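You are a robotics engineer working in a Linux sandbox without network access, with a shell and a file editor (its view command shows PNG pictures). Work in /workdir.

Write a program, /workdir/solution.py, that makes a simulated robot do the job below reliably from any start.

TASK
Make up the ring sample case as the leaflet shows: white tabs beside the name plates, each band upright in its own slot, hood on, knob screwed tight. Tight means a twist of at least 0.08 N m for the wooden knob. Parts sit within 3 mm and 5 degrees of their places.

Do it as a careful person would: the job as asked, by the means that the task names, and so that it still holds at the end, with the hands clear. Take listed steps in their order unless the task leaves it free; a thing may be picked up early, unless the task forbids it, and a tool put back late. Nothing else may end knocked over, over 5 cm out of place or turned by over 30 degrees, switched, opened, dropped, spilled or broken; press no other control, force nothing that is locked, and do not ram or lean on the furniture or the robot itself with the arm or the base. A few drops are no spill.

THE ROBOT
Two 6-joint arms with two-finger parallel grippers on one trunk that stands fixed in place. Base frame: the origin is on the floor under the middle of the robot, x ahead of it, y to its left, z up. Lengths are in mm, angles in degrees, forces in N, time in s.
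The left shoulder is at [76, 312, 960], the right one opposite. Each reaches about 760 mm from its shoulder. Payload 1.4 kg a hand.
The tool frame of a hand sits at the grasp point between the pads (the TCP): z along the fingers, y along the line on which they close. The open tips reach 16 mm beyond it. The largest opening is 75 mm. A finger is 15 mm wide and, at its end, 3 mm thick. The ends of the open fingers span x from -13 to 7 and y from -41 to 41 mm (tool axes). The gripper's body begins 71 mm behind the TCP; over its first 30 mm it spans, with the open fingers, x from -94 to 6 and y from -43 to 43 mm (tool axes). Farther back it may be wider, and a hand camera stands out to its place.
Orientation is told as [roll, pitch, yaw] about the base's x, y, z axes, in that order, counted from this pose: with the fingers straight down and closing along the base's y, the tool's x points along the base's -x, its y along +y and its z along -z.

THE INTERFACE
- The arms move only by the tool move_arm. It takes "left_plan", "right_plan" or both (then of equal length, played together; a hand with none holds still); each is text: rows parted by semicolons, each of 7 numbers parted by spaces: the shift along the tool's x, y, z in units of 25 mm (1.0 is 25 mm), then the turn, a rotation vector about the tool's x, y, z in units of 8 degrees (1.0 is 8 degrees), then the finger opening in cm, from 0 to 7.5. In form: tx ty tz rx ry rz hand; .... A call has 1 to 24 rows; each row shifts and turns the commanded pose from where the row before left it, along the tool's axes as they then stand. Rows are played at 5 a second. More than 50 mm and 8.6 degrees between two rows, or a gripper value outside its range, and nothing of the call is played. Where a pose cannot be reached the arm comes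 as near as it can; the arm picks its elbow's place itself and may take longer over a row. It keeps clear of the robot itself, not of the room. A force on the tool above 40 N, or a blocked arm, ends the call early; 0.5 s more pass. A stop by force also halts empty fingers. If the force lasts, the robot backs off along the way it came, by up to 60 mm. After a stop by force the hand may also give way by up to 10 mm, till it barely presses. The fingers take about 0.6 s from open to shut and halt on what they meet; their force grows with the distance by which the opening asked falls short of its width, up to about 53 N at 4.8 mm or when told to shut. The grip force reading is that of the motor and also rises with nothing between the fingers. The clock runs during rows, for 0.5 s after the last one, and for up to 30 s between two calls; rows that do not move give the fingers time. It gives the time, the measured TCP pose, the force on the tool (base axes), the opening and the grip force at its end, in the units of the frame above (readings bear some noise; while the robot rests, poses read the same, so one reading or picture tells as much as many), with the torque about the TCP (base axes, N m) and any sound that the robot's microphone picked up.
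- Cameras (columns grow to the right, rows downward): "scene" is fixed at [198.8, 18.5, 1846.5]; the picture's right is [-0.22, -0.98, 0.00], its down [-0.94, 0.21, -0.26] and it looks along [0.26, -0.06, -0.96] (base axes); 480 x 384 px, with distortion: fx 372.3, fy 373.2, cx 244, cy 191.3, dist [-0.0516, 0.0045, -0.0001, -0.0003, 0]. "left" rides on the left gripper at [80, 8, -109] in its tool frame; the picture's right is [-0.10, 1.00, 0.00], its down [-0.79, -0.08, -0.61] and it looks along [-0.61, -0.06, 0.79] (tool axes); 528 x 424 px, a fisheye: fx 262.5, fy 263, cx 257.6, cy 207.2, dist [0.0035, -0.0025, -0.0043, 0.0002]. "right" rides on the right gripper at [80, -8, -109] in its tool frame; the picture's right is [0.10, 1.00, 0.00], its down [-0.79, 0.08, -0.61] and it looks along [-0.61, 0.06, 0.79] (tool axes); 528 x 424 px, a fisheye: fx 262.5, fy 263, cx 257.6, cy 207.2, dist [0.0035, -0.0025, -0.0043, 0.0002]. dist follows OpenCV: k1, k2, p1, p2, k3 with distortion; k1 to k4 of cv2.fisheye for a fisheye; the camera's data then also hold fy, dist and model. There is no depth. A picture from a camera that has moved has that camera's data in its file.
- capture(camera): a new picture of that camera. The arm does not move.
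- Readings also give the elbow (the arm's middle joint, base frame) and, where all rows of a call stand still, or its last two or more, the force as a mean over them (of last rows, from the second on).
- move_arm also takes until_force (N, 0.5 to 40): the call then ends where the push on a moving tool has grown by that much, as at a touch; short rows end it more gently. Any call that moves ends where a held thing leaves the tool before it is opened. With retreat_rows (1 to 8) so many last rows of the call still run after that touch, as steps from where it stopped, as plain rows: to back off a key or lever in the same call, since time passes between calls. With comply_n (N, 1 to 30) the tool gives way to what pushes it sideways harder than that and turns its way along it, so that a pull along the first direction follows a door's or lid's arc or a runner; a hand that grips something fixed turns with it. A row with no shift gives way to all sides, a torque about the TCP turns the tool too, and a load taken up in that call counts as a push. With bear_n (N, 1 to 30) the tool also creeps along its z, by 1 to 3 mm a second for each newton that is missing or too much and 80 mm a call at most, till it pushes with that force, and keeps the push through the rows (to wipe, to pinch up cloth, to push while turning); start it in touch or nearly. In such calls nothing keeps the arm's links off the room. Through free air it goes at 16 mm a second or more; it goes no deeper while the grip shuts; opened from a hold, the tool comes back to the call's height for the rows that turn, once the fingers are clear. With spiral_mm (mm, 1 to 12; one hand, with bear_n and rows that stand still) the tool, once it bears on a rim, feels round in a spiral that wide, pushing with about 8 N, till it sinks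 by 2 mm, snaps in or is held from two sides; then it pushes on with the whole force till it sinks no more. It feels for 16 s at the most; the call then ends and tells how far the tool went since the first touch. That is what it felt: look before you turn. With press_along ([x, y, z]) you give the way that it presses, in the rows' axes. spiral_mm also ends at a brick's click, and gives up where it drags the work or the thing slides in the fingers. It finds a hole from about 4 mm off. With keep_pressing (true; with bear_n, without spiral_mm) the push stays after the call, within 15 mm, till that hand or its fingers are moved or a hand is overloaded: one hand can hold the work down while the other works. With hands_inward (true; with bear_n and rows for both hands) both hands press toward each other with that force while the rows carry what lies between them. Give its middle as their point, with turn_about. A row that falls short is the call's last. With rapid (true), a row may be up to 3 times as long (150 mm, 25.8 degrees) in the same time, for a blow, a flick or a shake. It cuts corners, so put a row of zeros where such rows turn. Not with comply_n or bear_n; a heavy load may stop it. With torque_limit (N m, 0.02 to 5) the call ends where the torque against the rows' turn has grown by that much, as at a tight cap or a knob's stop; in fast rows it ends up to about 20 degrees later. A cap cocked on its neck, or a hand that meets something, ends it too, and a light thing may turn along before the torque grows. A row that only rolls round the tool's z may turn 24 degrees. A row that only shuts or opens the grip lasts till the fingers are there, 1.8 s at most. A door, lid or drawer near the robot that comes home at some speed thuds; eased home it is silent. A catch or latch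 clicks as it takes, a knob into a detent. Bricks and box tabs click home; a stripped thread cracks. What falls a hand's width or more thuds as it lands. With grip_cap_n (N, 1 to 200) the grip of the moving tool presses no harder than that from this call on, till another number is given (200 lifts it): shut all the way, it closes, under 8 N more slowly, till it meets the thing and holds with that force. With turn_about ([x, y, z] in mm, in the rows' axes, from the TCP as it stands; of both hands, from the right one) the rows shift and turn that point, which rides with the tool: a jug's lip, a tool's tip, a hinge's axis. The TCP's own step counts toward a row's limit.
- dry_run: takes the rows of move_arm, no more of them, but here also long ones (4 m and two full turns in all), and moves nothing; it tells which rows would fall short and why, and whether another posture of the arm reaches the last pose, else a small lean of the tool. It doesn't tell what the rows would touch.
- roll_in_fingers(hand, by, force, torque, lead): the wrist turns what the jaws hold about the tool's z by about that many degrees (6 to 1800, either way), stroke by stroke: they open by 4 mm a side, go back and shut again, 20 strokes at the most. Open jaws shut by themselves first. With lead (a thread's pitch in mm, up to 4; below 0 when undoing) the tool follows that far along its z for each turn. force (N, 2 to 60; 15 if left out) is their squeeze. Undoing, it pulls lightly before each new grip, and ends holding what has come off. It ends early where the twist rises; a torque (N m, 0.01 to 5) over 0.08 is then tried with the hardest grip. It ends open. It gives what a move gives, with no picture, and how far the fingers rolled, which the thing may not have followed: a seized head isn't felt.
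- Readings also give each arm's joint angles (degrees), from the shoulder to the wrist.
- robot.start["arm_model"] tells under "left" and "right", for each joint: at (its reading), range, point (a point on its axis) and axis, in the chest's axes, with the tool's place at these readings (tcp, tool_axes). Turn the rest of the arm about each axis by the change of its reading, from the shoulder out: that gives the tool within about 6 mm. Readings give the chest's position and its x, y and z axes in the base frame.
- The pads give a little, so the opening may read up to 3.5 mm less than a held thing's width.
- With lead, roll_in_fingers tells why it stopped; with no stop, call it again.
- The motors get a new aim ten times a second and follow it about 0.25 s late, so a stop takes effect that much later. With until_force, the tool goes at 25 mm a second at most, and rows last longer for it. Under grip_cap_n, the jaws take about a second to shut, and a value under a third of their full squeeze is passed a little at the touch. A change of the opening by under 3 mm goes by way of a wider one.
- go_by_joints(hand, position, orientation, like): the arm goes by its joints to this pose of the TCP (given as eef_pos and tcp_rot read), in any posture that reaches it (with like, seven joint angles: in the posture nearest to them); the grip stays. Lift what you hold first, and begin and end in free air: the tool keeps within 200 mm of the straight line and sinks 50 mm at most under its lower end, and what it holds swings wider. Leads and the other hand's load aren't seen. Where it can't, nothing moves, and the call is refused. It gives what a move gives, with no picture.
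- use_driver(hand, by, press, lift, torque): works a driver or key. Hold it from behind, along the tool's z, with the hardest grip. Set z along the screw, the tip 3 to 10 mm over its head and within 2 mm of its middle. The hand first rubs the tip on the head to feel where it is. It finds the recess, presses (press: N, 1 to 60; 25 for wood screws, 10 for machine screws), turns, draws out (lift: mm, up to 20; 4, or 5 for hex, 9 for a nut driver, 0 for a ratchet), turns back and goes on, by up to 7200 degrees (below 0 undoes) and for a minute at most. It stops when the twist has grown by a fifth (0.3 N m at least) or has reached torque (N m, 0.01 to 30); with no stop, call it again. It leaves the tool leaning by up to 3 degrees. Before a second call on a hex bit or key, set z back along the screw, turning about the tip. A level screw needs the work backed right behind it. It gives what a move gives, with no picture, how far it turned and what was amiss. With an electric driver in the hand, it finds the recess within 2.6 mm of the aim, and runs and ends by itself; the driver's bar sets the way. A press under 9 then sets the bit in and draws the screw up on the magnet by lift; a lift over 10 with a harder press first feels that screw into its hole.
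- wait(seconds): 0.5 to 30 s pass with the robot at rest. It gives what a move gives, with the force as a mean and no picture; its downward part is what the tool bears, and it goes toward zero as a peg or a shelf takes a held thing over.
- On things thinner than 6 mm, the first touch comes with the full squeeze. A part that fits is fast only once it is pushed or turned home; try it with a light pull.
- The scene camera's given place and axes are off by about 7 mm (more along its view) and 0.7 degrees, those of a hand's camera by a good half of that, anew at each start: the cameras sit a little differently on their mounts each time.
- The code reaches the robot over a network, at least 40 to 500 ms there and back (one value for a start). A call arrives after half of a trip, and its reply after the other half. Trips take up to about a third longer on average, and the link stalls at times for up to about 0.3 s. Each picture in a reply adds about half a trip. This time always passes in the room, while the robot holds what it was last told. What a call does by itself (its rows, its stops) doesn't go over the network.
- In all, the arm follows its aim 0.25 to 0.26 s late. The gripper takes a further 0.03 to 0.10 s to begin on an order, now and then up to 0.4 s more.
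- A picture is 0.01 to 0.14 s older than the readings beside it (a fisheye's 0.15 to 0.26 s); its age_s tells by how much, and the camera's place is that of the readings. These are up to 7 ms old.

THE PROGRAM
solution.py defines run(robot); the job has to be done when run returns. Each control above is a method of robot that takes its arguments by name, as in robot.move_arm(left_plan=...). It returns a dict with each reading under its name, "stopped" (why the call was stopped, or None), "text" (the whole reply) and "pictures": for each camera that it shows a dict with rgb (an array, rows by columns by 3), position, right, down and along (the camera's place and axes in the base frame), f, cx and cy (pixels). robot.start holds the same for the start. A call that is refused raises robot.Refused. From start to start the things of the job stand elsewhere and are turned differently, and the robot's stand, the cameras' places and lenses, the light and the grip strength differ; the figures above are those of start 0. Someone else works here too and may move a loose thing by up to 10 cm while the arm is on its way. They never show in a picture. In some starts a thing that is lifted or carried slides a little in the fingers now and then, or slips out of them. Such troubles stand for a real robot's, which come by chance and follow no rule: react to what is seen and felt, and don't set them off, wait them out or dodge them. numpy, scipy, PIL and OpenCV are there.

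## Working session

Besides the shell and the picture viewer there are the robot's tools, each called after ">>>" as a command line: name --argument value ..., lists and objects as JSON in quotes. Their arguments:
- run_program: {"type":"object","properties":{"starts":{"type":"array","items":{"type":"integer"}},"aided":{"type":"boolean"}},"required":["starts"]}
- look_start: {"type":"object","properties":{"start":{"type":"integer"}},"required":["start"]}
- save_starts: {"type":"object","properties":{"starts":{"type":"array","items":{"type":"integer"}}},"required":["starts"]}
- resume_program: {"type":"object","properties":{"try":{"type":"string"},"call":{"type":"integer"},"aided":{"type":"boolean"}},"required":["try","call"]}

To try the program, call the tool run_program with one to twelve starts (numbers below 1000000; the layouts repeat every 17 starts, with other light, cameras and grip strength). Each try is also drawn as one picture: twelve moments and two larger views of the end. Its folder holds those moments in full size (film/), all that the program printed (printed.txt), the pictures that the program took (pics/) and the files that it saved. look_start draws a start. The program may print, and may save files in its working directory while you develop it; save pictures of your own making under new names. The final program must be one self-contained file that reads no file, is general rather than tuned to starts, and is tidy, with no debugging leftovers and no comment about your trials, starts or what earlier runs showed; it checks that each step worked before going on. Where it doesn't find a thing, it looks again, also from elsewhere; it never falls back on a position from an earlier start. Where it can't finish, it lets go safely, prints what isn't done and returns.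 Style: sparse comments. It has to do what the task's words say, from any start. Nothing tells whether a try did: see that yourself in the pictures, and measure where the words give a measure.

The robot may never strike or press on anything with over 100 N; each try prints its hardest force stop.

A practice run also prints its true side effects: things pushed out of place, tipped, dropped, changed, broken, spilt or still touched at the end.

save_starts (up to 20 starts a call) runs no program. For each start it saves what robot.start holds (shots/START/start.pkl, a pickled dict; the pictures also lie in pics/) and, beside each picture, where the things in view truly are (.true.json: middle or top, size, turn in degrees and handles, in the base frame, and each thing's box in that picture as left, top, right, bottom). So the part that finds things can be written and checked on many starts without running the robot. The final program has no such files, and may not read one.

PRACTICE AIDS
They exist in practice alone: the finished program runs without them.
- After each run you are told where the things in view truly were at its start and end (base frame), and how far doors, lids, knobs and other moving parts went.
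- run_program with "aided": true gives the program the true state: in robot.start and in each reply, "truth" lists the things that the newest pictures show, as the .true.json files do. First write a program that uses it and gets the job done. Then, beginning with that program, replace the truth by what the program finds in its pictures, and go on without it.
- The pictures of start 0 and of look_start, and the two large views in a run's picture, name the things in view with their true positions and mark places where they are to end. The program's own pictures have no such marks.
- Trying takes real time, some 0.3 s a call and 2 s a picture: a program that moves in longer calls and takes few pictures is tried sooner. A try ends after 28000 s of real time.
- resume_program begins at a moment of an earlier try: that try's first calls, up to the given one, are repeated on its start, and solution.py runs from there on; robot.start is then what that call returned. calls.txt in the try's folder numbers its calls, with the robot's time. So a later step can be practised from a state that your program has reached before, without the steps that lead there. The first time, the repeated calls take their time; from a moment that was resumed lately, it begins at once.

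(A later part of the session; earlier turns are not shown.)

```bash
cd /workdir; cat src/arm.py src/plan.py
```

```text
# -------------------------------------------------------------------- arms

BACKLASH = np.array([0.18, 0.08, 0.02, 0.05, 0.09, 0.06])
SLACK = np.array([0.6, 0.6, 0.6, 0.15, 0.15, 0.1])
WOBBLE = np.array([0.12, 0.06, 0.04, 0.06, 0.06, 0.06])
JOINT_GAIN = np.array([0, 0.011, 0.006, -0.008, -0.005, 0])
MID_POSTURE = np.array([0, 45, 80, 55, 0, 0])
STIFFNESS = np.array([1.4, 1.4, 1.4, 0.175, 0.175, 0.175])
REST_SHARE = np.array([0.6, 0.3, 0.3, 0.4, 0.4, 0.4])
PULSE_SCATTER = np.array([0.15, 0.1, 0.12, 0.08, 0.06, 0.06])
WRIST_DELAY = np.array([0, 0, 0, 0.6, 0.6, 0.6])
JOINT_SETS = np.array([[k >> j & 1 for j in range(6)] for k in range(1, 64)], float)


class Mishap(Exception):
    """A step went wrong in a way that another try may put right."""


class Unable(Exception):
    """The job cannot be finished."""


def jacobian(side, q):
    T, points, axes = chain(side, q)
    return np.vstack([np.radians(np.cross(axes, T[:3, 3] - points).T), axes.T])


def difference(A, B):
    """Shift and turn, in base axes, that lead from B to A."""
    return np.append(A[:3, 3] - B[:3, 3], rotvec(A[:3, :3] @ B[:3, :3].T))


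def friction(side, q):
    """The middle and the half width of the band by which a joint's aim may lead without moving it."""
    T, points, axes = chain(side, q)
    centres = np.vstack([(points[1:4] + points[2:5]) / 2, points[4], apply(T, [-35, 0, -100])])
    weights = np.outer([1.4, 1.0, 0.5, 0.4, 0.7], [0, 0, -9.81e-3])
    load = np.array([np.cross(centres - points[j], weights)[max(j - 1, 0):].sum(0) @ axes[j] for j in range(6)])
    return load * [0, -0.02, -0.055, 0, -0.5, 0], [0.25, 0.1, 0.1, 0.5, 0.6, 0.55] + abs(load) * [0, 0.125, 0.15, 0.6, 0.6, 0]


class Arm:
    """One arm: its readings, the estimate of its true pose, and moves that allow for its joints' friction."""

    known = True

    def __init__(self, robot, world, side):
        self.robot, self.world, self.side = robot, world, side
        self.offsets = world.add([1.5, 0.8, 0.8, 2, 2.5, 2.5])
        self.gains = world.add([0.003, 0.005, 0.005, 0.005, 0.005, 0.001])
        self.base = world.add([3, 3, 2, 0.25, 0.25, 0])
        self.flange = world.add([1.5, 1.5, 1.5, 0.4, 0.4, 0.4])
        self.slack = world.add(SLACK)
        self.wobble = world.add(WOBBLE)
        self.mount = CAMERA_MOUNT[side]
        self.gain = np.ones(3)
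        self.q, self.lag, self.stiction = None, np.zeros(6), np.zeros((3, 6))
        self.read(robot.start)
        self.aim, self.opening = self.q.copy(), 75.0
        self.held, self.held_width = None, 0.0

    def read(self, reply):
        joints = (np.delete(reply[self.side + "_joint angles"], 2) - JOINT_ZERO) * JOINT_SIGN[self.side]
        tool = pose(reply[self.side + "_eef_pos"], from_rpy(reply[self.side + "_tcp_rot"]))
        J = jacobian(self.side, joints)
        noise = np.diag([9, 9, 9, 1.5, 1.5, 1.5])
        q = joints + J.T @ np.linalg.solve(J @ J.T + noise, difference(tool, forward(self.side, joints)))
        if self.q is not None:
            moved, strain = np.abs(q - self.q), q - self.aim
            floating = np.clip(self.lag - (q - self.q), -BACKLASH, BACKLASH) * np.where(moved > 0.1, 0.5, 1)
            self.lag = np.where(np.abs(strain) > 0.07, BACKLASH * np.sign(strain), floating)
            self.world.fade(self.slack, 0.97 * np.exp(-moved.sum() / 60), SLACK)
            self.world.fade(self.wobble, 0.9 * np.exp(-(moved / 0.2) ** 2), WOBBLE)
        self.q, self.reply, self.gap = q, reply, reply[self.side + "_finger_gap"]

    def _frames(self):
        x = self.world.x
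        base = pose(SHOULDER[self.side]) @ twist(x[self.base]) @ pose(-SHOULDER[self.side])
        return base, twist(x[self.flange] + x[self.slack]), x[self.offsets], JOINT_GAIN + x[self.gains]

    def pose_at(self, q):
        base, flange, offsets, gains = self._frames()
        return base @ forward(self.side, q + offsets + gains * (q - MID_POSTURE)) @ flange

    def solve(self, T):
        base, flange, offsets, gains = self._frames()
        q, lean = inverse(self.side, inv(base) @ T @ inv(flange))
        return (q - offsets + gains * MID_POSTURE) / (1 + gains), lean

    def within_reach(self, T, pivot=None):
        """The pose, leaned outward about the pivot or the fingertips as far as the arm's length demands."""
        pivot = apply(T, [0, 0, TIP]) if pivot is None else pivot
        axis, angle = np.cross(pivot - SHOULDER[self.side], UP), 0
        for _ in range(25):
            leaned = about(pivot, rot(axis, angle)) @ T
            last, angle = angle, np.clip(angle + 0.7 * self.solve(leaned)[1], 0, 55)
            if abs(angle - last) < 0.01:
                break
        return leaned

    def joints_for(self, T):
        return np.clip(self.solve(self.within_reach(T))[0], Q_MIN, Q_MAX)

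    @property
    def links(self):
        return self.q + self.lag + self.world.x[self.wobble]

    @property
    def pose(self):
        return self.pose_at(self.links)

    @property
    def camera(self):
        return self.pose @ self.mount

    def bearing(self, point):
        x, y, _ = point - SHOULDER[self.side]
        return np.degrees(np.arctan2(y, x))

    def sensitivity(self):
        S = np.zeros((6, len(self.world.x)))
        _, points, axes = chain(self.side, self.q + self.world.x[self.offsets])
        S[:, self.offsets] = S[:, self.wobble] = np.vstack([np.radians(np.cross(points, axes).T), axes.T])
        S[:, self.gains] = S[:, self.offsets] * (self.q - MID_POSTURE)
        S[:, self.base] = adjoint(pose(SHOULDER[self.side]))
        S[:, self.flange] = S[:, self.slack] = adjoint(self.pose)
        return S

    def capture(self):
        picture = Picture(self.robot.capture(camera=self.side)["pictures"][self.side])
        picture.gap = self.gap
        return picture

    def prepare(self, picture):
        mask_gripper(picture, self.mount)
        gain = table_gain(picture, self.camera)
        self.gain = self.gain if gain is None else gain
        picture.rgb = picture.rgb * self.gain.astype(np.float32)
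        return picture

    def rows(self, aims):
        poses = [forward(self.side, aim) for aim in [self.aim] + aims]
        steps = [inv(a) @ b for a, b in zip(poses, poses[1:])]
        rows = [(*step[:3, 3] / 25, *rotvec(step[:3, :3]) / 8, self.opening / 10) for step in steps]
        return {self.side + "_plan": ";".join(" ".join("%.5f" % value for value in row) for row in rows)}

    def clears_body(self, T):
        """Ask the robot whether the hand can come down to a pose without meeting the robot itself."""
        aims = [*np.linspace(self.aim, self.joints_for(shifted(T, [120, 0, 100])), 6)[1:]]
        aims += [self.joints_for(raised(T, height)) for height in (36, 18, 0)]
        text = self.robot.dry_run(**self.rows(aims))["text"]
        return "robot's body" not in text or not any(row in text.split("(")[0] for row in "678")

    def play(self, aims, **options):
        """Send joint aims as rows; false if the robot ended them early."""
        aims = [aim for a, b in zip([self.aim] + aims, aims) for aim in self.between(a, b, 49)]
        for k in range(0, len(aims), 24):
            rows, self.aim = self.rows(aims[k:k + 24]), aims[k:k + 24][-1]
            self.read(self.robot.move_arm(**rows, **options))
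            ended = self.reply["stopped"] or "out of reach" in self.reply["text"] or "bear_n" in options
            if ended:
                self.aim = self.q + friction(self.side, self.q)[0]
                self.resync()
            if self.held and self.gap < 0.4 * self.held_width:
                part, self.held = self.held, None
                part.forget()
                raise Mishap("the %s slipped out of the fingers" % part.name)
            if ended:
                return False
        return True

    def resync(self):
        """Rows are relative and the robot's aim creeps away from ours; this sets it anew."""
        T = forward(self.side, self.aim)
        try:
            self.read(self.robot.go_by_joints(hand=self.side, position=T[:3, 3].tolist(), like=self.reply[self.side + "_joint angles"],
                                              orientation=to_rpy(T[:3, :3]).tolist()))
        except self.robot.Refused:
            pass

    def between(self, start, end, stride=40.0):
        """Joint aims from start to end, at most `stride` mm and a row's turn apart."""
        count = 1
        while True:
            aims = [start + (end - start) * k / count for k in range(count + 1)]
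            poses = [forward(self.side, aim) for aim in aims]
            steps = np.array([difference(a, b) for a, b in zip(poses, poses[1:])])
            worst = max(np.linalg.norm(steps[:, :3], axis=1).max() / stride, np.linalg.norm(steps[:, 3:], axis=1).max() / 8.4)
            if worst <= 1:
                return aims[1:]
            count = max(count + 1, int(count * worst))

    def leading(self, posture, sense, share=1.0):
        """The aim that leads the joints through their backlash and a share of their friction band."""
        middle, band = friction(self.side, posture)
        return posture + middle + sense * (BACKLASH + share * band)

    def drive(self, postures, stride=40.0, push=0.0, **options):
        """Go through the postures, bearing down with `push` N more than the arm's own weight needs."""
        aims, q = [], self.links
        for posture in postures:
            sense = np.clip((posture - q) / 0.08, -1, 1)
            bearing = -push * np.degrees(jacobian(self.side, posture)[2]) / 1000 / STIFFNESS
            start = self.leading(q, sense)
            aims += ([] if aims else [start]) + self.between(start, self.leading(posture, sense) + bearing, stride)
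            q = posture
        aims[1:-1] = [aim + WRIST_DELAY * (following - aim) for aim, following in zip(aims[1:], aims[2:])]
        return self.play(aims + aims[-1:] * 3 + ([] if push else [self.leading(q, sense, REST_SHARE)]), **options)

    def glide(self, target, step=8.0, **options):
        """Go straight to a pose nearby."""
        start, move = self.pose, difference(self.within_reach(target), self.pose)
        count = int(max(np.linalg.norm(move[:3]) / step, np.linalg.norm(move[3:]) / 5)) + 1
        poses = [pose(start[:3, 3] + t * move[:3], from_rotvec(t * move[3:]) @ start[:3, :3])
                 for t in np.arange(1, count + 1) / count]
        return self.drive([self.joints_for(T) for T in poses], **options)

    def rise(self, height):
        target = raised(self.pose, height)
        for _ in range(3):
            self.glide(target)
            if self.pose[2, 3] > target[2, 3] - 6:
                break
            self.resync()

    def relax(self):
        self.play([self.q + friction(self.side, self.q)[0]])

    def nudge(self, step):
        """Turn joints by fractions of a degree, with one short pulse that just overcomes their friction."""
        start, band = self.links, friction(self.side, self.q)[1]
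        sense = (np.sign(step) * (np.abs(step) > 0.02)).astype(int)
        kick = sense * (0.1 + self.stiction[sense, range(6)]) + step / 0.55
        peak = np.where(sense, self.leading(start, sense, 1.45) + kick, self.aim)
        before, after = (np.where(sense, self.leading(q, sense, REST_SHARE), self.aim) for q in (start, start + step))
        done = self.play([before, peak, after])
        short = sense * (start + step - self.links)
        self.stiction[sense, range(6)] += 0.8 * short + 0.08 * (short > 0.75 * np.abs(step))
        self.stiction = np.clip(self.stiction, -0.6 * band - 0.2, 0.5 * band + 0.3)
        return done

    def settle(self, target, tolerance, tries=8):
        """Trim the tool's pose till its miss, in the target's axes, is within the tolerances."""
        target = self.within_reach(target)
        axes = np.kron(np.eye(2), target[:3, :3].T) / np.array(tolerance, float)[:, None]
        for _ in range(tries):
            miss = axes @ difference(target, self.pose)
            if np.abs(miss).max() < 1:
                return True
            J = (axes @ jacobian(self.side, self.q)) * JOINT_SETS[:, None]
            effect = np.sum(J ** 2, axis=1)
            H = J.transpose(0, 2, 1) @ J + (0.004 * effect + 0.02)[:, None] * np.eye(6)
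            steps = np.linalg.solve(H, (miss @ J)[..., None])[..., 0]
            step = steps[np.argmin(effect @ PULSE_SCATTER ** 2 - np.sum(steps * (miss @ J), axis=1))]
            if not (self.nudge(step) if np.abs(step).max() < 1 else self.drive([self.links + step], stride=10)):
                return False
        return np.abs(axes @ difference(target, self.pose)).max() < 2

    def fingers(self, opening, **options):
        self.opening = opening
        return self.play([self.aim] * 2, **options)


# ---------------------------------------------------------------- planning
# Points on the hand, in tool axes, with the room that each needs; a finger's y counts from its pad.

FINGER_POINTS = np.array([[-9, 0, 16.8, 0], [-9, 2.8, 16.8, 0], [4, 0, 16.8, 0], [4, 2.8, 16.8, 0], [-2.5, 1.5, 15, 1.8],
                          [-10.5, 2, 10, 2], [-14, 2, 3, 2], [-19, 2, -3, 2], [-25, 3, -9, 3], [-33, 3, -17, 3], [-41, 3, -26, 3],
                          [-49, 3, -34, 3], [5, 2, 9, 2], [6, 3, 1, 2], [6, 4, -7, 2], [7, 7, -15, 2], [8, 14, -33, 2],
                          [8, 23, -52, 4], [-70, 10, -50, 5], [-92, 15, -68, 15]])
HAND_POINTS = np.vstack([FINGER_POINTS, FINGER_POINTS * [1, -1, 1, 1], [[84, 0, -114, 14], [-44, 0, -166, 55]],
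                         [[x, y, z, 5] for x in (-94, 6) for y in (-43, 43) for z in (-71, -101)], [[84, 22, -114, 12], [84, -22, -114, 12]]])
HAND_SIDES = np.repeat([0.5, -0.5, 0], [len(FINGER_POINTS), len(FINGER_POINTS), 12])
HAND_BALLS = np.vstack([np.insert(corners((-74, -48, -71), (-4, 48, -20)), 3, 15, 1), np.insert(corners((-74, -48, -54), (-4, 48, -37)), 3, 15, 1),
                        [[89, 0, -112, 16], [-44, 0, -166, 42]]])
SKYLINE = TABLE + 38
STOP_COST = 140
ROBOT_BOXES = np.array([[(-100, -400, 800), (162, 400, 847)], [(0, 255, 800), (108, 345, 1000)], [(0, -345, 800), (108, -255, 1000)]])


def box_distance(points, lo, hi):
    outside = np.maximum(lo - points, points - hi)
    return np.linalg.norm(np.maximum(outside, 0), axis=-1) + np.minimum(outside.max(-1), 0)


def body_clearance(tools):
    """How far the hand stays from the robot's own shelf and arm bases."""
    balls = carried(tools, HAND_BALLS[:, :3])
    return (np.min([box_distance(balls, *box) for box in ROBOT_BOXES], 0) - HAND_BALLS[:, 3]).min(-1)


def clear_of_robot(arm, tool):
    return body_clearance(tool) > 25 or arm.clears_body(tool)


class Room:
    """The things that a hand has to keep clear of."""

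    def __init__(self, bench, without=None):
        self.boxes = [(body.pose, solid) for body in bench.world.bodies if body.known and without not in body.carriers
                      for solid in body.shape.solids]
        self.bare = bench.table
        self.back = np.where(self.bare, GROUND[..., 0], 500).max(0)

    def distance(self, points, floor=TABLE):
        """How far points are from everything; behind the bare table, the leaflet may rise."""
        x, y, z = np.moveaxis(points, -1, 0)
        nearest = np.minimum(z - floor, (z - TABLE - 2 * (x - 12 - np.interp(y, GROUND[0, :, 1], self.back))) / 2.2)
        for T, box in self.boxes:
            near = box_distance(points, *np.percentile(apply(T, box.vertices), [0, 100], axis=0)) < 50
            nearest[near] = np.minimum(nearest[near], box_distance(apply(inv(T), points[near]), box.lo, box.hi))
        return nearest

    def clearance(self, tools, openings, floor=TABLE):
        points = HAND_POINTS[:, :3] + (np.asarray(openings)[..., None] * HAND_SIDES)[..., None] * [0, 1, 0]
        return (self.distance(carried(tools, points), floor) - HAND_POINTS[:, 3]).min(-1)

    def opening(self, tool, width, margins):
        """The widest of the openings that leaves the fingers room."""
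        openings = np.minimum(width + np.array(margins), 75)
        return float(openings[np.argmax(np.minimum(self.clearance(raised(tool, 2), openings), 2))])

    def spots(self, shape, stance, near):
        """Poses on the bare table with room around them, at several places not far from a point."""
        inland = ndimage.distance_transform_edt(self.bare) * GROUND_STEP - 10
        cells = GROUND[inland > 25]
        space = np.minimum(self.distance(cells + 10 * UP, floor=0), on_ground(inland, cells))
        cells = cells[space > 28][np.argsort((np.linalg.norm(cells - near, axis=1) - 3 * np.minimum(space, 50))[space > 28])]
        stance = shifted(stance, -np.append(apply(stance, shape.middle)[:2], apply(stance, shape.vertices)[:, 2].min()))
        found = []
        while len(cells) and len(found) < 120:
            poses = np.array([pose(cells[0], rz(turn + 7 * len(cells))) @ stance for turn in range(0, 360, 30)])
            points = carried(poses, shape.lattice)
            poses = poses[np.minimum(self.distance(points, floor=0), on_ground(inland, points)).min(1) > 14]
            found += list(poses)
            cells = cells[np.linalg.norm(cells - cells[0], axis=1) > 15 + 3 * len(poses)]
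        return found

    def path(self, arm, target):
        """Postures that lead to the target, lifted as far as the things on the way demand."""
        start, end = arm.links, arm.joints_for(target)
        a, b = arm.pose[:3, 3], arm.pose_at(end)[:3, 3]
        count = int(max(np.linalg.norm(b - a) / 34, np.abs(end - start).max() / 14)) + 2
        shares = np.linspace(0, 1, count)
        line = [pose(a + t * (b - a), arm.pose_at(start + t * (end - start))[:3, :3]) for t in shares]

        def gap(T):
            T = arm.within_reach(T)
            gaps = [self.clearance(T, arm.gap if arm.held else arm.opening, SKYLINE), body_clearance(T)]
            if arm.held:
                gaps.append(self.distance(apply(T @ arm.held.local, arm.held.shape.lattice), SKYLINE).min())
            return min(gaps)

        wanted = np.minimum(28, 1 + np.minimum(shares, 1 - shares) * count * 14)
        lifts = [next((h for h in range(0, 160, 10) if gap(raised(T, h)) >= need), 160) for T, need in zip(line, wanted)]
        lifts = ndimage.maximum_filter1d(lifts, 3)
        line = [raised(T, h) for T, h in zip(line, lifts)][0 if lifts[0] else 1:] + ([target] if lifts[-1] else [])
        return [arm.joints_for(T) for T in line]


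def effort(arm, room, tools, widths, most_lean):
    """How awkward tool poses are for the arm; infinite where they are out of reach or blocked."""
    q, lean = arm.solve(tools)
    tilt = np.degrees(np.arccos(np.clip(-tools[..., 2, 2], -1, 1)))
    cost = (0.15 * tilt + 2 * np.maximum(tilt - 38, 0) + 1.5 * np.maximum(np.abs(q[..., 5]) - 100, 0)
            + np.maximum(lean + 6, 0) + 60 * (np.maximum(lean, 0) / most_lean) ** 2)
    able = (lean < most_lean) & (tilt < 70) & (np.abs(q[..., 5]) < Q_MAX[5] - 1) & (q > Q_MIN).all(-1) & (q[..., 2] < 160)
    gap = np.minimum(body_clearance(tools[able]), body_clearance(pose(32 * UP) @ tools[able]))
    cost[able] += np.where(gap < -14, np.inf, 3 * np.maximum(14 - gap, 0))
    if room:
        gap = room.clearance(tools[able], np.broadcast_to(widths, able.shape)[able] + 8)
        cost[able] += np.where(gap < -1.6, np.inf, 12 * np.maximum(1.5 - gap, 0))
    return np.where(able, cost, np.inf)


class Route:
    """The ways to bring a part to its seat: directly, or by stops on the table where it is gripped anew."""

    def __init__(self, bench, arms, part):
        self.arms, self.part, self.kind, self.room = arms, part, part.kind, Room(bench, part)
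        self.direct = self.efforts(part.goal, self.kind.lean)[0] + 3 * self.kind.costs + part.distrust

    def efforts(self, T, most_lean, every=1):
        """For each arm and grip, the least effort over the twins of the part at T, and the twin that gives it."""
        twins = self.kind.twins[::every]
        tools = T @ twins @ self.kind.tools[:, None]
        cost = np.array([effort(arm, self.room, tools, self.kind.widths[:, None], most_lean) for arm in self.arms])
        for failed in self.part.awkward:
            cost += 100 * np.exp(-np.sum(((tools - failed) * [2, 2, 2, 0.03]) ** 2, (-1, -2)))
        return cost.min(2), twins[cost.argmin(2)]

    @cached_property
    def stops(self):
        """Places to set the part down, the cost of going on from each, and the cost by way of them for each arm and grip."""
        part = self.part
        stances = [rx(0), rx(90), rx(-90)][:1 if part.shape.radius > 40 or part.pose[2, 2] > 0.9 else 3]
        spots = [T for R in stances for T in self.room.spots(part.shape, pose(R=R), (part.middle + [360, 0, TABLE]) / 2)]
        if not spots:
            raise Unable("there is no room to set the %s down" % part.name)
        stays = np.array([self.efforts(T, 1, 1 + len(self.kind.twins) // 30)[0] for T in spots])
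        detour = np.inf
        for _ in range(3):
            onward = (stays + np.minimum(self.direct, detour)).min((1, 2))
            detour = STOP_COST + self.kind.costs + (stays + onward[:, None, None]).min(0)
        return np.array(spots), onward, detour

    def pickup(self):
        """The arm and grip to begin with, and whether they can go straight to the seat."""
        part = self.part
        picks, twins = self.efforts(part.pose, min(self.kind.lean + 3, 9))
        direct = picks + self.direct
        costs = direct if direct.min() < STOP_COST else np.minimum(direct, picks + self.stops[2])
        for index in np.argsort(costs, axis=None)[:90:3]:
            i, k = np.unravel_index(index, costs.shape)
            grip = self.kind.grips[k]._replace(tool=twins[i, k] @ self.kind.tools[k])
            if np.isfinite(costs[i, k]) and clear_of_robot(self.arms[i], part.pose @ grip.tool):
                return self.arms[i], grip, costs[i, k] == direct[i, k]
        return None, None, False

    def slide(self, arm):
        """The tool's pose with its tips on top of the part, and the level shift to where a hand can take it."""
        part, room = self.part, self.room
        points = apply(part.pose, part.shape.lattice)
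        top = np.append(part.middle[:2], apply(part.pose, part.shape.vertices)[:, 2].max())
        tools = np.array([pose(top, rz(arm.bearing(top)) @ ry(-lean) @ rz(roll) @ DOWN) @ pose([2, 0, -TIP])
                          for lean in range(-20, 70, 5) for roll in (0, 90, -90)])
        cost = effort(arm, room, tools, -8, 1)
        shifts = [shift for shift in (rz(turn) @ [60, 0, 0] for turn in range(0, 360, 20)) if on_ground(room.bare, top + 1.5 * shift[None]) > 0.9
                  and min(room.distance(points + t * shift, floor=0).min() - 6 * t for t in (0.2, 0.5, 0.8, 1.1)) > -3]
        if not shifts or not np.isfinite(cost.min()):
            raise Unable("no hand can take the %s" % part.name)
        return tools[cost.argmin()], min(shifts, key=lambda shift: np.linalg.norm(top + shift - [360, 0, TABLE])
                                         + min((self.efforts(shifted(part.pose, shift), 4)[0] + self.kind.costs).min(), 300))

    def stop(self, arm):
        """Where to set down the part that the arm holds."""
        spots, onward, _ = self.stops
        poses = spots[:, None] @ self.kind.twins
        cost = effort(arm, self.room, pose(4 * UP) @ poses @ inv(self.part.local), arm.gap, 2) + onward[:, None]
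        if not np.isfinite(cost.min()):
            raise Unable("the %s cannot be set down" % self.part.name)
        return poses[np.unravel_index(cost.argmin(), cost.shape)]
```

```bash
cd /workdir; cat src/parts.py src/bench.py src/grip.py
```

```text
# ------------------------------------------------------------------- parts
# A part's frame has z up as the part stands in the case, and y across its thin side.
# The case's x runs from the plate slots along the pockets.

ROWS = {"white": 47.5, "yellow": 0.0, "rose": -47.5}
VELVET = {"white": "green", "yellow": "red", "rose": "blue"}
BAND_WIDTH = {"wide": 8.0, "medium": 5.5, "narrow": 3.0}
BAND_SLOT = {"wide": 40.0, "medium": 0.0, "narrow": -40.0}
POCKET_X, PLATE_X, FLOOR, DECK, COLLAR, THREAD = 19.3, -65.55, 12.0, 20.0, 48.5, 6.0
RACK_SLOTS = [(x, y) for x in (-58, 0, 58) for y in (-42, 0, 42)]
STRIP_SLOTS = (-48, 0, 48)

CASE = Shape(Block((-90, -75, FLOOR), (90, 75, DECK), "deck",
                   [(POCKET_X - 61.2, POCKET_X + 61.2, y - 16, y + 16, FLOOR, "walnut", "deck") for y in ROWS.values()]
                   + [(PLATE_X - 15.7, PLATE_X + 15.7, y - 2.6, y + 2.6, FLOOR, "slot", "slot") for y in ROWS.values()]),
             Block((-100, -86, 0), (100, 86, FLOOR), "walnut"))
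RACK = Shape(Block((-82, -56, 0), (82, 56, 14), "rack"))
STRIP = Shape(Block((-72, -16, 0), (72, 16, 14), "strip"))
HOOD = Shape(Block((-93, -78, 0), (93, 78, 45.3), "glass"), Round([(10, 46.5), (10, COLLAR)], "brass"),
             Round([(3, COLLAR), (3, 57)], "brass"))
KNOB = Shape(Round([(8, 8), (13, 11.5), (13, 21.3), (12.2, 23), (10.3, 24)], "knob"), Round([(7.8, 0), (7.8, 8)], "knob"))


def bar_shape(colour):
    slots = [(BAND_SLOT[size] - width / 2 - 0.5, BAND_SLOT[size] + width / 2 + 0.5, -11.2, 11.2, 10, "hollow", "hollow")
             for size, width in BAND_WIDTH.items()]
    return Shape(Block((-60, -15, 0), (60, 15, 20), colour, [(-58.3, -47.8, -11.3, 11.3, 19.99, "tab", "tab")] + slots))


def plate_shape(metal):
    return Shape(Block((-15, -2, 0), (15, 2, 28), metal))


def band_shape(metal, width):
    return Shape(Round([(9.8, -width / 2), (10.5, -width / 5), (10.5, width / 5), (9.8, width / 2)], metal, rx(90)), bore=8.6)


Grip = namedtuple("Grip", "tool width margin cost edgewise")


class Kind:
    """How one kind of part is handled.

    twins: the turns that leave the part as it is; rim: how deep it enters its seat; lean: the tilt that it
    bears on the way in; force: the squeeze.
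    """

    def __init__(self, grips, twins, rim, lean, force):
        self.grips, self.twins = grips, np.array([pose(R=R) for R in twins])
        self.tools, self.widths, _, self.costs, self.edgewise = (np.array(column) for column in zip(*grips))
        self.rim, self.lean, self.force = rim, lean, force


def grips(point, beyond, width, frames, pitches, cost=0.0):
    """Grips whose tips pass the point by about `beyond`, closing along the y of one of the frames."""
    return [Grip(pose(point, frame @ ry(pitch) @ DOWN) @ pose([-0.5, 0, beyond - short - TIP]), width, 24, cost + short, False)
            for frame in frames for pitch in pitches for short in (0, 2, 4)]


def shallow_grips(point, depth, width, frames, pitches, cost=0.0, margin=24, edgewise=False):
    """Grips whose tips dip by `depth` below the point, down the z of a frame, with the part that dips centred on it."""
    outline = np.vstack([np.linspace(a, b, 30) for a, b in zip(PAD_OUTLINE, PAD_OUTLINE[1:])])
    result = []
    for pitch in pitches:
        x, _, z = ry(pitch) @ DOWN @ outline.T
        dipped = x[z < z.min() + depth]
        tool = pose([-(dipped.min() + dipped.max()) / 2, 0, -z.min() - depth], ry(pitch) @ DOWN)
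        result += [Grip(pose(point, frame) @ tool, width, margin, cost, edgewise) for frame in frames]
    return result


def edgewise_grips(point, width, thickness, frames):
    """Grips from edge to edge, for the part standing and for it lying flat. The pitches span a quarter turn, to stand it up."""
    return [grip for stance, depth in ((rx(0), 2), (rx(90), thickness / 2))
            for grip in shallow_grips(point, depth, width, [stance @ R for R in frames], range(-53, 38, 10), 90, 20, True)]


ACROSS, LENGTHWISE, PITCHES = (rz(0), rz(180)), (rz(90), rz(270)), range(-50, 41, 5)
BAR_KIND = Kind([grip for x in (-40, -20, 0, 20, 40) for grip in grips([x, 0, 10], 0, 30, ACROSS, PITCHES, x * x / 150)]
                + shallow_grips([52.25, 0, 20], 7, 15.5, LENGTHWISE, PITCHES, 120, 5.5), [rz(0)], 8, 4, 25)
PLATE_KIND = Kind(grips([0, 0, 14], 1, 4, [rz(0)], PITCHES) + edgewise_grips([0, 0, 15], 30, 4, LENGTHWISE), ACROSS, 8, 10, 20)
HOOD_KIND = Kind(shallow_grips([0, 0, COLLAR + 5], 4.3, 6, [rz(a) for a in range(0, 360, 15)], range(-40, 21, 5)), ACROSS, 8, 2, 200)
KNOB_KIND = Kind(grips([0, 0, 16.5], 8, 26, [rz(0)], range(-180, 180, 5)), [rz(a) for a in range(0, 360, 10)], 2.5, 2, 14)


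def band_kind(width):
    return Kind(grips([0, 0, 0], 0.5, width, [rz(0)], [0]) + edgewise_grips([0, 0, 0], 21, width, [rz(90)]),
                [frame @ ry(a) for frame in ACROSS for a in range(0, 360, 6)], 9.5, 13, 15)


# ------------------------------------------------------------------- bench

AGREES = 0.27


class Part(Body):
    """A body with a seat in another one."""

    def __init__(self, name, shape, kind, holder, seat):
        super().__init__(holder.world, name, shape)
        self.kind, self.holder, self.seat = kind, holder, seat
        self.distrust, self.awkward = np.zeros(len(kind.grips)), []

    @property
    def goal(self):
        return self.holder.pose @ self.seat

    @staticmethod
    def play(rest, slide):
        """The uncertainty of a part that lies so in the hand: it slides and turns along the pads, hardly across."""
        along = 1 - rest[1, :3] ** 2
        return slide * np.append(0.15 + 0.85 * along, 2.5 - 2.2 * along)


class Store:
    """The rack or the strip, with the evidence on which part stands in which slot."""

    def __init__(self, body, parts, slots):
        self.body, self.parts, self.slots = body, parts, slots
        self.misfit, self.looks = np.zeros((len(parts), len(slots))), np.zeros(len(slots))

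    def study(self, picture, camera):
        metals = {part.shape.colour: tint(PALETTE[PAINT[part.shape.colour]]) for part in self.parts}
        stand = inv(camera) @ self.body.pose
        for j, slot in enumerate(self.slots):
            patches = [colours_on(picture, [(self.body.shape, stand)], part.shape, stand @ slot, part.shape.colour)
                       for part in self.parts]
            outline = picture.project(apply(stand @ slot, self.parts[0].shape.vertices))
            if min(map(len, patches)) < 20 or not picture.sees(outline).all():
                continue
            self.looks[j] += 1
            rgb = min(patches, key=len)
            hue = np.median(tint(rgb[rgb[:, 0] >= np.percentile(rgb[:, 0], 65)]), 0)
            for i, (part, rgb) in enumerate(zip(self.parts, patches)):
                metallic = np.clip(np.maximum((rgb[:, 0] - 55) / 30, (tint(rgb)[:, 0] - 0.01) / 0.1), 0, 1)
                self.misfit[i, j] += 20 * np.linalg.norm((hue - metals[part.shape.colour]) * [1, 3, 1])
                self.misfit[i, j] -= np.sum(metallic - 0.55) / max(map(len, patches))

    def assign(self):
        for part, j in zip(self.parts, optimize.linear_sum_assignment(self.misfit)[1]):
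            if part.parent is self.body or not self.looks.any():
                part.put(self.body, self.slots[j], [0.5, 0.5, 0.3, 1, 0, 1])

    def felt(self, part, width):
        """Take in the width that the fingers found where the part was thought to stand."""
        j = [slot is part.rest for slot in self.slots].index(True)
        self.misfit[:, j] += [3 * (abs(other.kind.widths[0] - width) > 1.25) for other in self.parts]
        self.assign()


class Bench:
    """What is known of the things on the table, and the looks that keep it up to date."""

    def __init__(self):
        self.world = world = World()
        self.case, self.rack, self.strip = Body(world, "base", CASE), Body(world, "rack", RACK), Body(world, "strip", STRIP)
        self.bars = {metal: Part(VELVET[metal] + " bar", bar_shape(VELVET[metal]), BAR_KIND, self.case, pose([POCKET_X, y, FLOOR]))
                     for metal, y in ROWS.items()}
        self.plates = [Part(metal + " gold plate", plate_shape(metal), PLATE_KIND, self.case, pose([PLATE_X, y, FLOOR]))
                       for metal, y in ROWS.items()]
        self.bands = [Part("%s %s gold band" % (size, metal), band_shape(metal, width), band_kind(width), self.bars[metal],
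                           pose([BAND_SLOT[size], 0, 21], rz(90)))
                      for metal in ("rose", "yellow", "white") for size, width in BAND_WIDTH.items()]
        self.hood = Part("hood", HOOD, HOOD_KIND, self.case, pose([0, 0, FLOOR]))
        self.knob = Part("knob", KNOB, KNOB_KIND, self.hood, pose([0, 0, COLLAR + THREAD]))
        self.large = [self.case, self.rack, *self.bars.values(), self.hood, self.strip, self.knob]
        self.bare = np.zeros(GROUND.shape[:2], bool)
        self.stores = [Store(self.strip, self.plates, [pose([x, 0, 6]) for x in STRIP_SLOTS]),
                       Store(self.rack, self.bands, [pose([x, y, 16]) for x, y in RACK_SLOTS])]

    @property
    def table(self):
        return ndimage.binary_opening(ndimage.binary_closing(self.bare), iterations=2)

    def relief(self):
        """A function that gives the height of the table and the known things under points."""
        grid = np.stack(np.meshgrid(*map(np.arange, GROUND[0, 0, :2], GROUND[-1, -1, :2]), TABLE + 20, indexing="ij"), -1)[:, :, 0]
        eye = pose([450, 0, 1e5])
        rays = (grid - eye[:3, 3]).reshape(-1, 3)
        rays /= np.linalg.norm(rays, axis=1, keepdims=True)
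        heights = np.maximum(eye[2, 3] + cast(self.world.scene(eye), rays, False)[0] * rays[:, 2], TABLE).reshape(grid.shape[:2])
        for store in self.stores:
            for slot in store.slots if store.body.known else []:
                T, shape = store.body.pose @ slot, store.parts[0].shape
                outline = np.int32(apply(T, corners(shape.lo, shape.hi)) - GROUND[0, 0] + 0.5)[:, [1, 0]]
                cv2.fillConvexPoly(heights, cv2.convexHull(outline.copy()), T[2, 3] + shape.lo[2])
        heights = np.float32(ndimage.minimum_filter(heights, 3))
        return lambda points: on_ground(heights, points, 1.0)

    def clue(self, arm, picture, part):
        return Clue(picture, arm.camera, self.world.scene(arm.camera, [part]), part.shape, 
                    ndimage.binary_erosion(ndimage.binary_fill_holes(self.table), iterations=2))

    def fit(self, arm, picture, bodies):
        """Fit the bodies, leaving out those that are not where they were thought to be; tells how each agrees."""
        verdict, bodies = {}, list(bodies)
        while bodies:
            saved = self.world.save()
            fits = self.world.fit(arm, picture, bodies)
            verdict.update(fits)
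            worst = min(fits.values(), default=1)
            if worst >= AGREES:
                break
            self.world.restore(saved)
            bodies = [body for body in bodies if fits.get(body, 1) > min(AGREES, worst + 0.05)]
        return verdict

    def look(self, arm, *focus):
        """Take a picture and update what it shows; gives the picture and the bodies that it confirms."""
        picture = arm.prepare(arm.capture())
        eye = arm.camera[:3, 3]
        centre, span = (eye + arm.pose[:3, 3]) / 2, 0.8 * (eye[2] - TABLE) + 30
        bodies = [body for body in self.large if body.known and body.parent in (None, self.case)
                  and np.linalg.norm((body.middle - centre)[:2]) < span + body.shape.radius]
        bodies = list(dict.fromkeys(bodies + [carrier for body in focus for carrier in body.carriers]))
        loose = [body for body in bodies if body.parent is None and body in self.large]
        for body in loose:
            body.loosen(planar(0.3, 0.15))
            if self.world.spread(arm, body) * np.linalg.norm(body.middle - eye) > 6:
                score, T = self.search(arm, picture, body, [body.pose @ pose(R=rz(turn)) for turn in (-8, -4, 0, 4, 8)], 70)
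                if score > 0.3:
                    self.world.sighted(arm, body, T)
        verdict = self.fit(arm, picture, bodies)
        for body in loose:
            if verdict.get(body, 1) < AGREES and self.seek(arm, picture, body, body.middle, 130):
                verdict = self.fit(arm, picture, bodies)
        return picture, {body: agreement for body, agreement in verdict.items() if agreement >= AGREES}

    def search(self, arm, picture, body, stances, span):
        others = self.world.scene(arm.camera, [rider for rider, _ in body.load])
        return search(picture, arm.camera, others, body.load, stances, span)

    def colours(self, arm, picture, body, colour):
        return colours_on(picture, self.world.scene(arm.camera), body.shape, inv(arm.camera) @ body.pose, colour)

    def shows_tab(self, arm, picture, bar):
        rgb = self.colours(arm, picture, bar, "tab")
        return np.sum(rgb.min(1) > 75) > 0.5 * len(rgb) + 5

    def seek(self, arm, picture, body, around, span):
        """Search the picture for a thing that stands on the table, and take it in if its edges fit there."""
        world = self.world
        tabbed = body in self.bars.values()
        lopsided = tabbed or body is self.case
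        facing = heading(body.pose) if body.known else -90
        turns = [0] if body is self.knob else range(-90, 270 if lopsided else 90, 10)
        score, T = self.search(arm, picture, body, [pose([*around[:2], TABLE], rz(facing + turn)) for turn in turns], span)
        if score < 0.22:
            return False
        before, trials = world.save(), []
        for stance in (T, T @ pose(R=rz(180)))[:1 + lopsided]:
            body.put(None, stance, planar(60, 30))
            world.sighted(arm, body, stance)
            fits = world.fit(arm, picture, [rider for rider, _ in body.load if rider in self.large])
            agreement = np.mean(list(fits.values())) if body in fits else 0
            trials.append((agreement * (not tabbed or self.shows_tab(arm, picture, body)), world.save()))
            world.restore(before)
        agreement, after = max(trials, key=first)
        self.last = score, [float(round(t[0], 2)) for t in trials], T[:2, 3]
        if agreement < 0.35 or score + agreement < 0.8:
            return False
        world.restore(after)
        return True

    def scan(self, arm):
        """Look from high up for the things not yet found, and note where the table is bare."""
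        picture, _ = self.look(arm)
        for body in self.large:
            if not body.known:
                self.seek(arm, picture, body, arm.pose[:3, 3] + [80, 0, 0], 380)
        P = apply(inv(arm.camera), GROUND)
        distance, pixels = np.linalg.norm(P, axis=2), picture.project(P)
        rgb, seen = picture.sample(pixels), picture.sees(pixels) & (distance < 640)
        covered = np.isfinite(cast(self.world.scene(arm.camera), (P / distance[..., None]).reshape(-1, 3), False)[0])
        self.bare |= seen & ((likeness(rgb, PALETTE[0]) > 0.4) | covered.reshape(seen.shape))


# ----------------------------------------------------------------- gripper
# Outline of a finger as its camera sees it: tool x, distance from the pad, tool z.

FINGER_OUTLINE = np.array([[-48.65, 2.16, -33.53], [-17.1, -0.03, 1.02], [-3, -0.03, 16.81], [7.89, -0.03, 12.55],
                           [7.89, 1.75, 12.55], [8.41, 6.31, -14.62], [7.79, 22.47, -51.63]])
PAD_OUTLINE = np.array([[-48.7, 0, -33.5], [-17, 0, 1], [-9, 0, 16.8], [4, 0, 16.8], [7.5, 0, 8], [8, 0, -15]])
TIP = 16.8
CAMERA_MOUNT = {"left": pose([80, 8, -110], from_rotvec([-28.42, -31.35, 91.79])),
                "right": pose([80, -8, -110], from_rotvec([-30.54, -27.70, 81.13]))}


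def finger_edges(gap, outline=FINGER_OUTLINE):
    points, tangents = [], []
    for side in (1, -1):
        corners = (outline + [0, gap / 2, 0]) * [1, side, 1]
        for k, count in enumerate((11, 4, 2, 1, 6, 13)):
            if k > 2 or gap > 28:
                t = (np.arange(count)[:, None] + 1) / (count + 1)
                points.append(corners[k] + t * (corners[k + 1] - corners[k]))
                tangents.append(np.tile(side * (corners[k + 1] - corners[k]), (count, 1)))
    return np.vstack(points), np.vstack(tangents)


def finger_matches(picture, mount, reach, outline=FINGER_OUTLINE):
    points, tangents = finger_edges(picture.gap, outline)
    P = apply(inv(mount), points)
    pixels, normals, J = edge_geometry(picture, P, tangents @ mount[:3, :3])
    steps, profile = picture.profiles(pixels, normals, reach)
    green = profile[..., 1]
    dark = np.median(picture.sample(pixels - 6 * normals)[:, 1])
    from_finger = np.roll(green, 4, axis=1) < 1.6 * dark + 10
    offset, height = peaks(steps, slope(green) * (0.1 + from_finger), 1)
    near = np.abs(steps - offset) < 1.3
    offset, height = peaks(steps, np.where(near, slope(green), -1.0), 1)
    return pixels, normals, np.hstack([J, np.radians(np.cross(P, J))]), offset[:, 0], height[:, 0]


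def find_mount(side, pictures):
    """Where the camera sits on the hand, from the fingers' outline in its pictures."""
    mount = CAMERA_MOUNT[side]
    for span, step, width in ((9, 1.5, 3.0), (2, 0.5, 1.5)):
        line = np.arange(-span, span + 0.1, step)
        shifts = np.stack(np.meshgrid(line, line, 2 * line), -1).reshape(-1, 3)
        score = 0
        for picture in pictures:
            points, tangents = finger_edges(picture.gap)
            P = apply(inv(mount), points)
            normals = edge_geometry(picture, P, tangents @ mount[:3, :3])[1]
            pixels = picture.project(P - shifts[:, None])
            green = np.log(picture.rgb[..., 1] + 10)
            inside = picture.sample(pixels - width * normals, green)
            contrast = picture.sample(pixels + width * normals, green) - inside
            score = score + np.clip(contrast, -0.3, 0.6).sum(1)
        mount = mount @ pose(shifts[np.argmax(score)])
    stiffness = np.diag(1 / np.array([3, 3, 7, 0.25, 0.25, 0.25]) ** 2)
    for scale in (2, 1, 0.5, 0.4, 0.4):
        away = inv(CAMERA_MOUNT[side]) @ mount
        H, g = stiffness.copy(), -stiffness @ np.append(away[:3, 3], rotvec(away[:3, :3]))
        for picture in pictures:
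            _, _, J, offset, height = finger_matches(picture, mount, 5)
            weight = 2 * (height > 3) / (1 + (offset / scale) ** 2) ** 2
            H += J.T @ (J * weight[:, None])
            g -= J.T @ (offset * weight)
        mount = mount @ twist(np.linalg.solve(H, g))
    return mount


def corners(lo, hi):
    return np.array([[x, y, z] for x in (lo[0], hi[0]) for y in (lo[1], hi[1]) for z in (lo[2], hi[2])], float)


def mask_gripper(picture, mount):
    finger = np.vstack([FINGER_OUTLINE, [[8, 29, -62], [8, 29, -76], [8, 1, -76], [-90, 2, -62], [-90, 29, -62]]])
    parts = [(finger + [0, picture.gap / 2, 0]) * [1, side, 1] for side in (1, -1)]
    parts += [corners((-94, y, -130), (8, y + 16, -57)) for y in range(-48, 48, 16)]
    mask = np.zeros_like(picture.usable)
    for part in parts:
        pixels = np.round(picture.project(apply(inv(mount), part))).astype(np.int32)
        cv2.fillConvexPoly(mask, cv2.convexHull(pixels), 1)
    picture.usable[cv2.dilate(mask, np.ones((5, 5), np.uint8)) > 0] = 0
```

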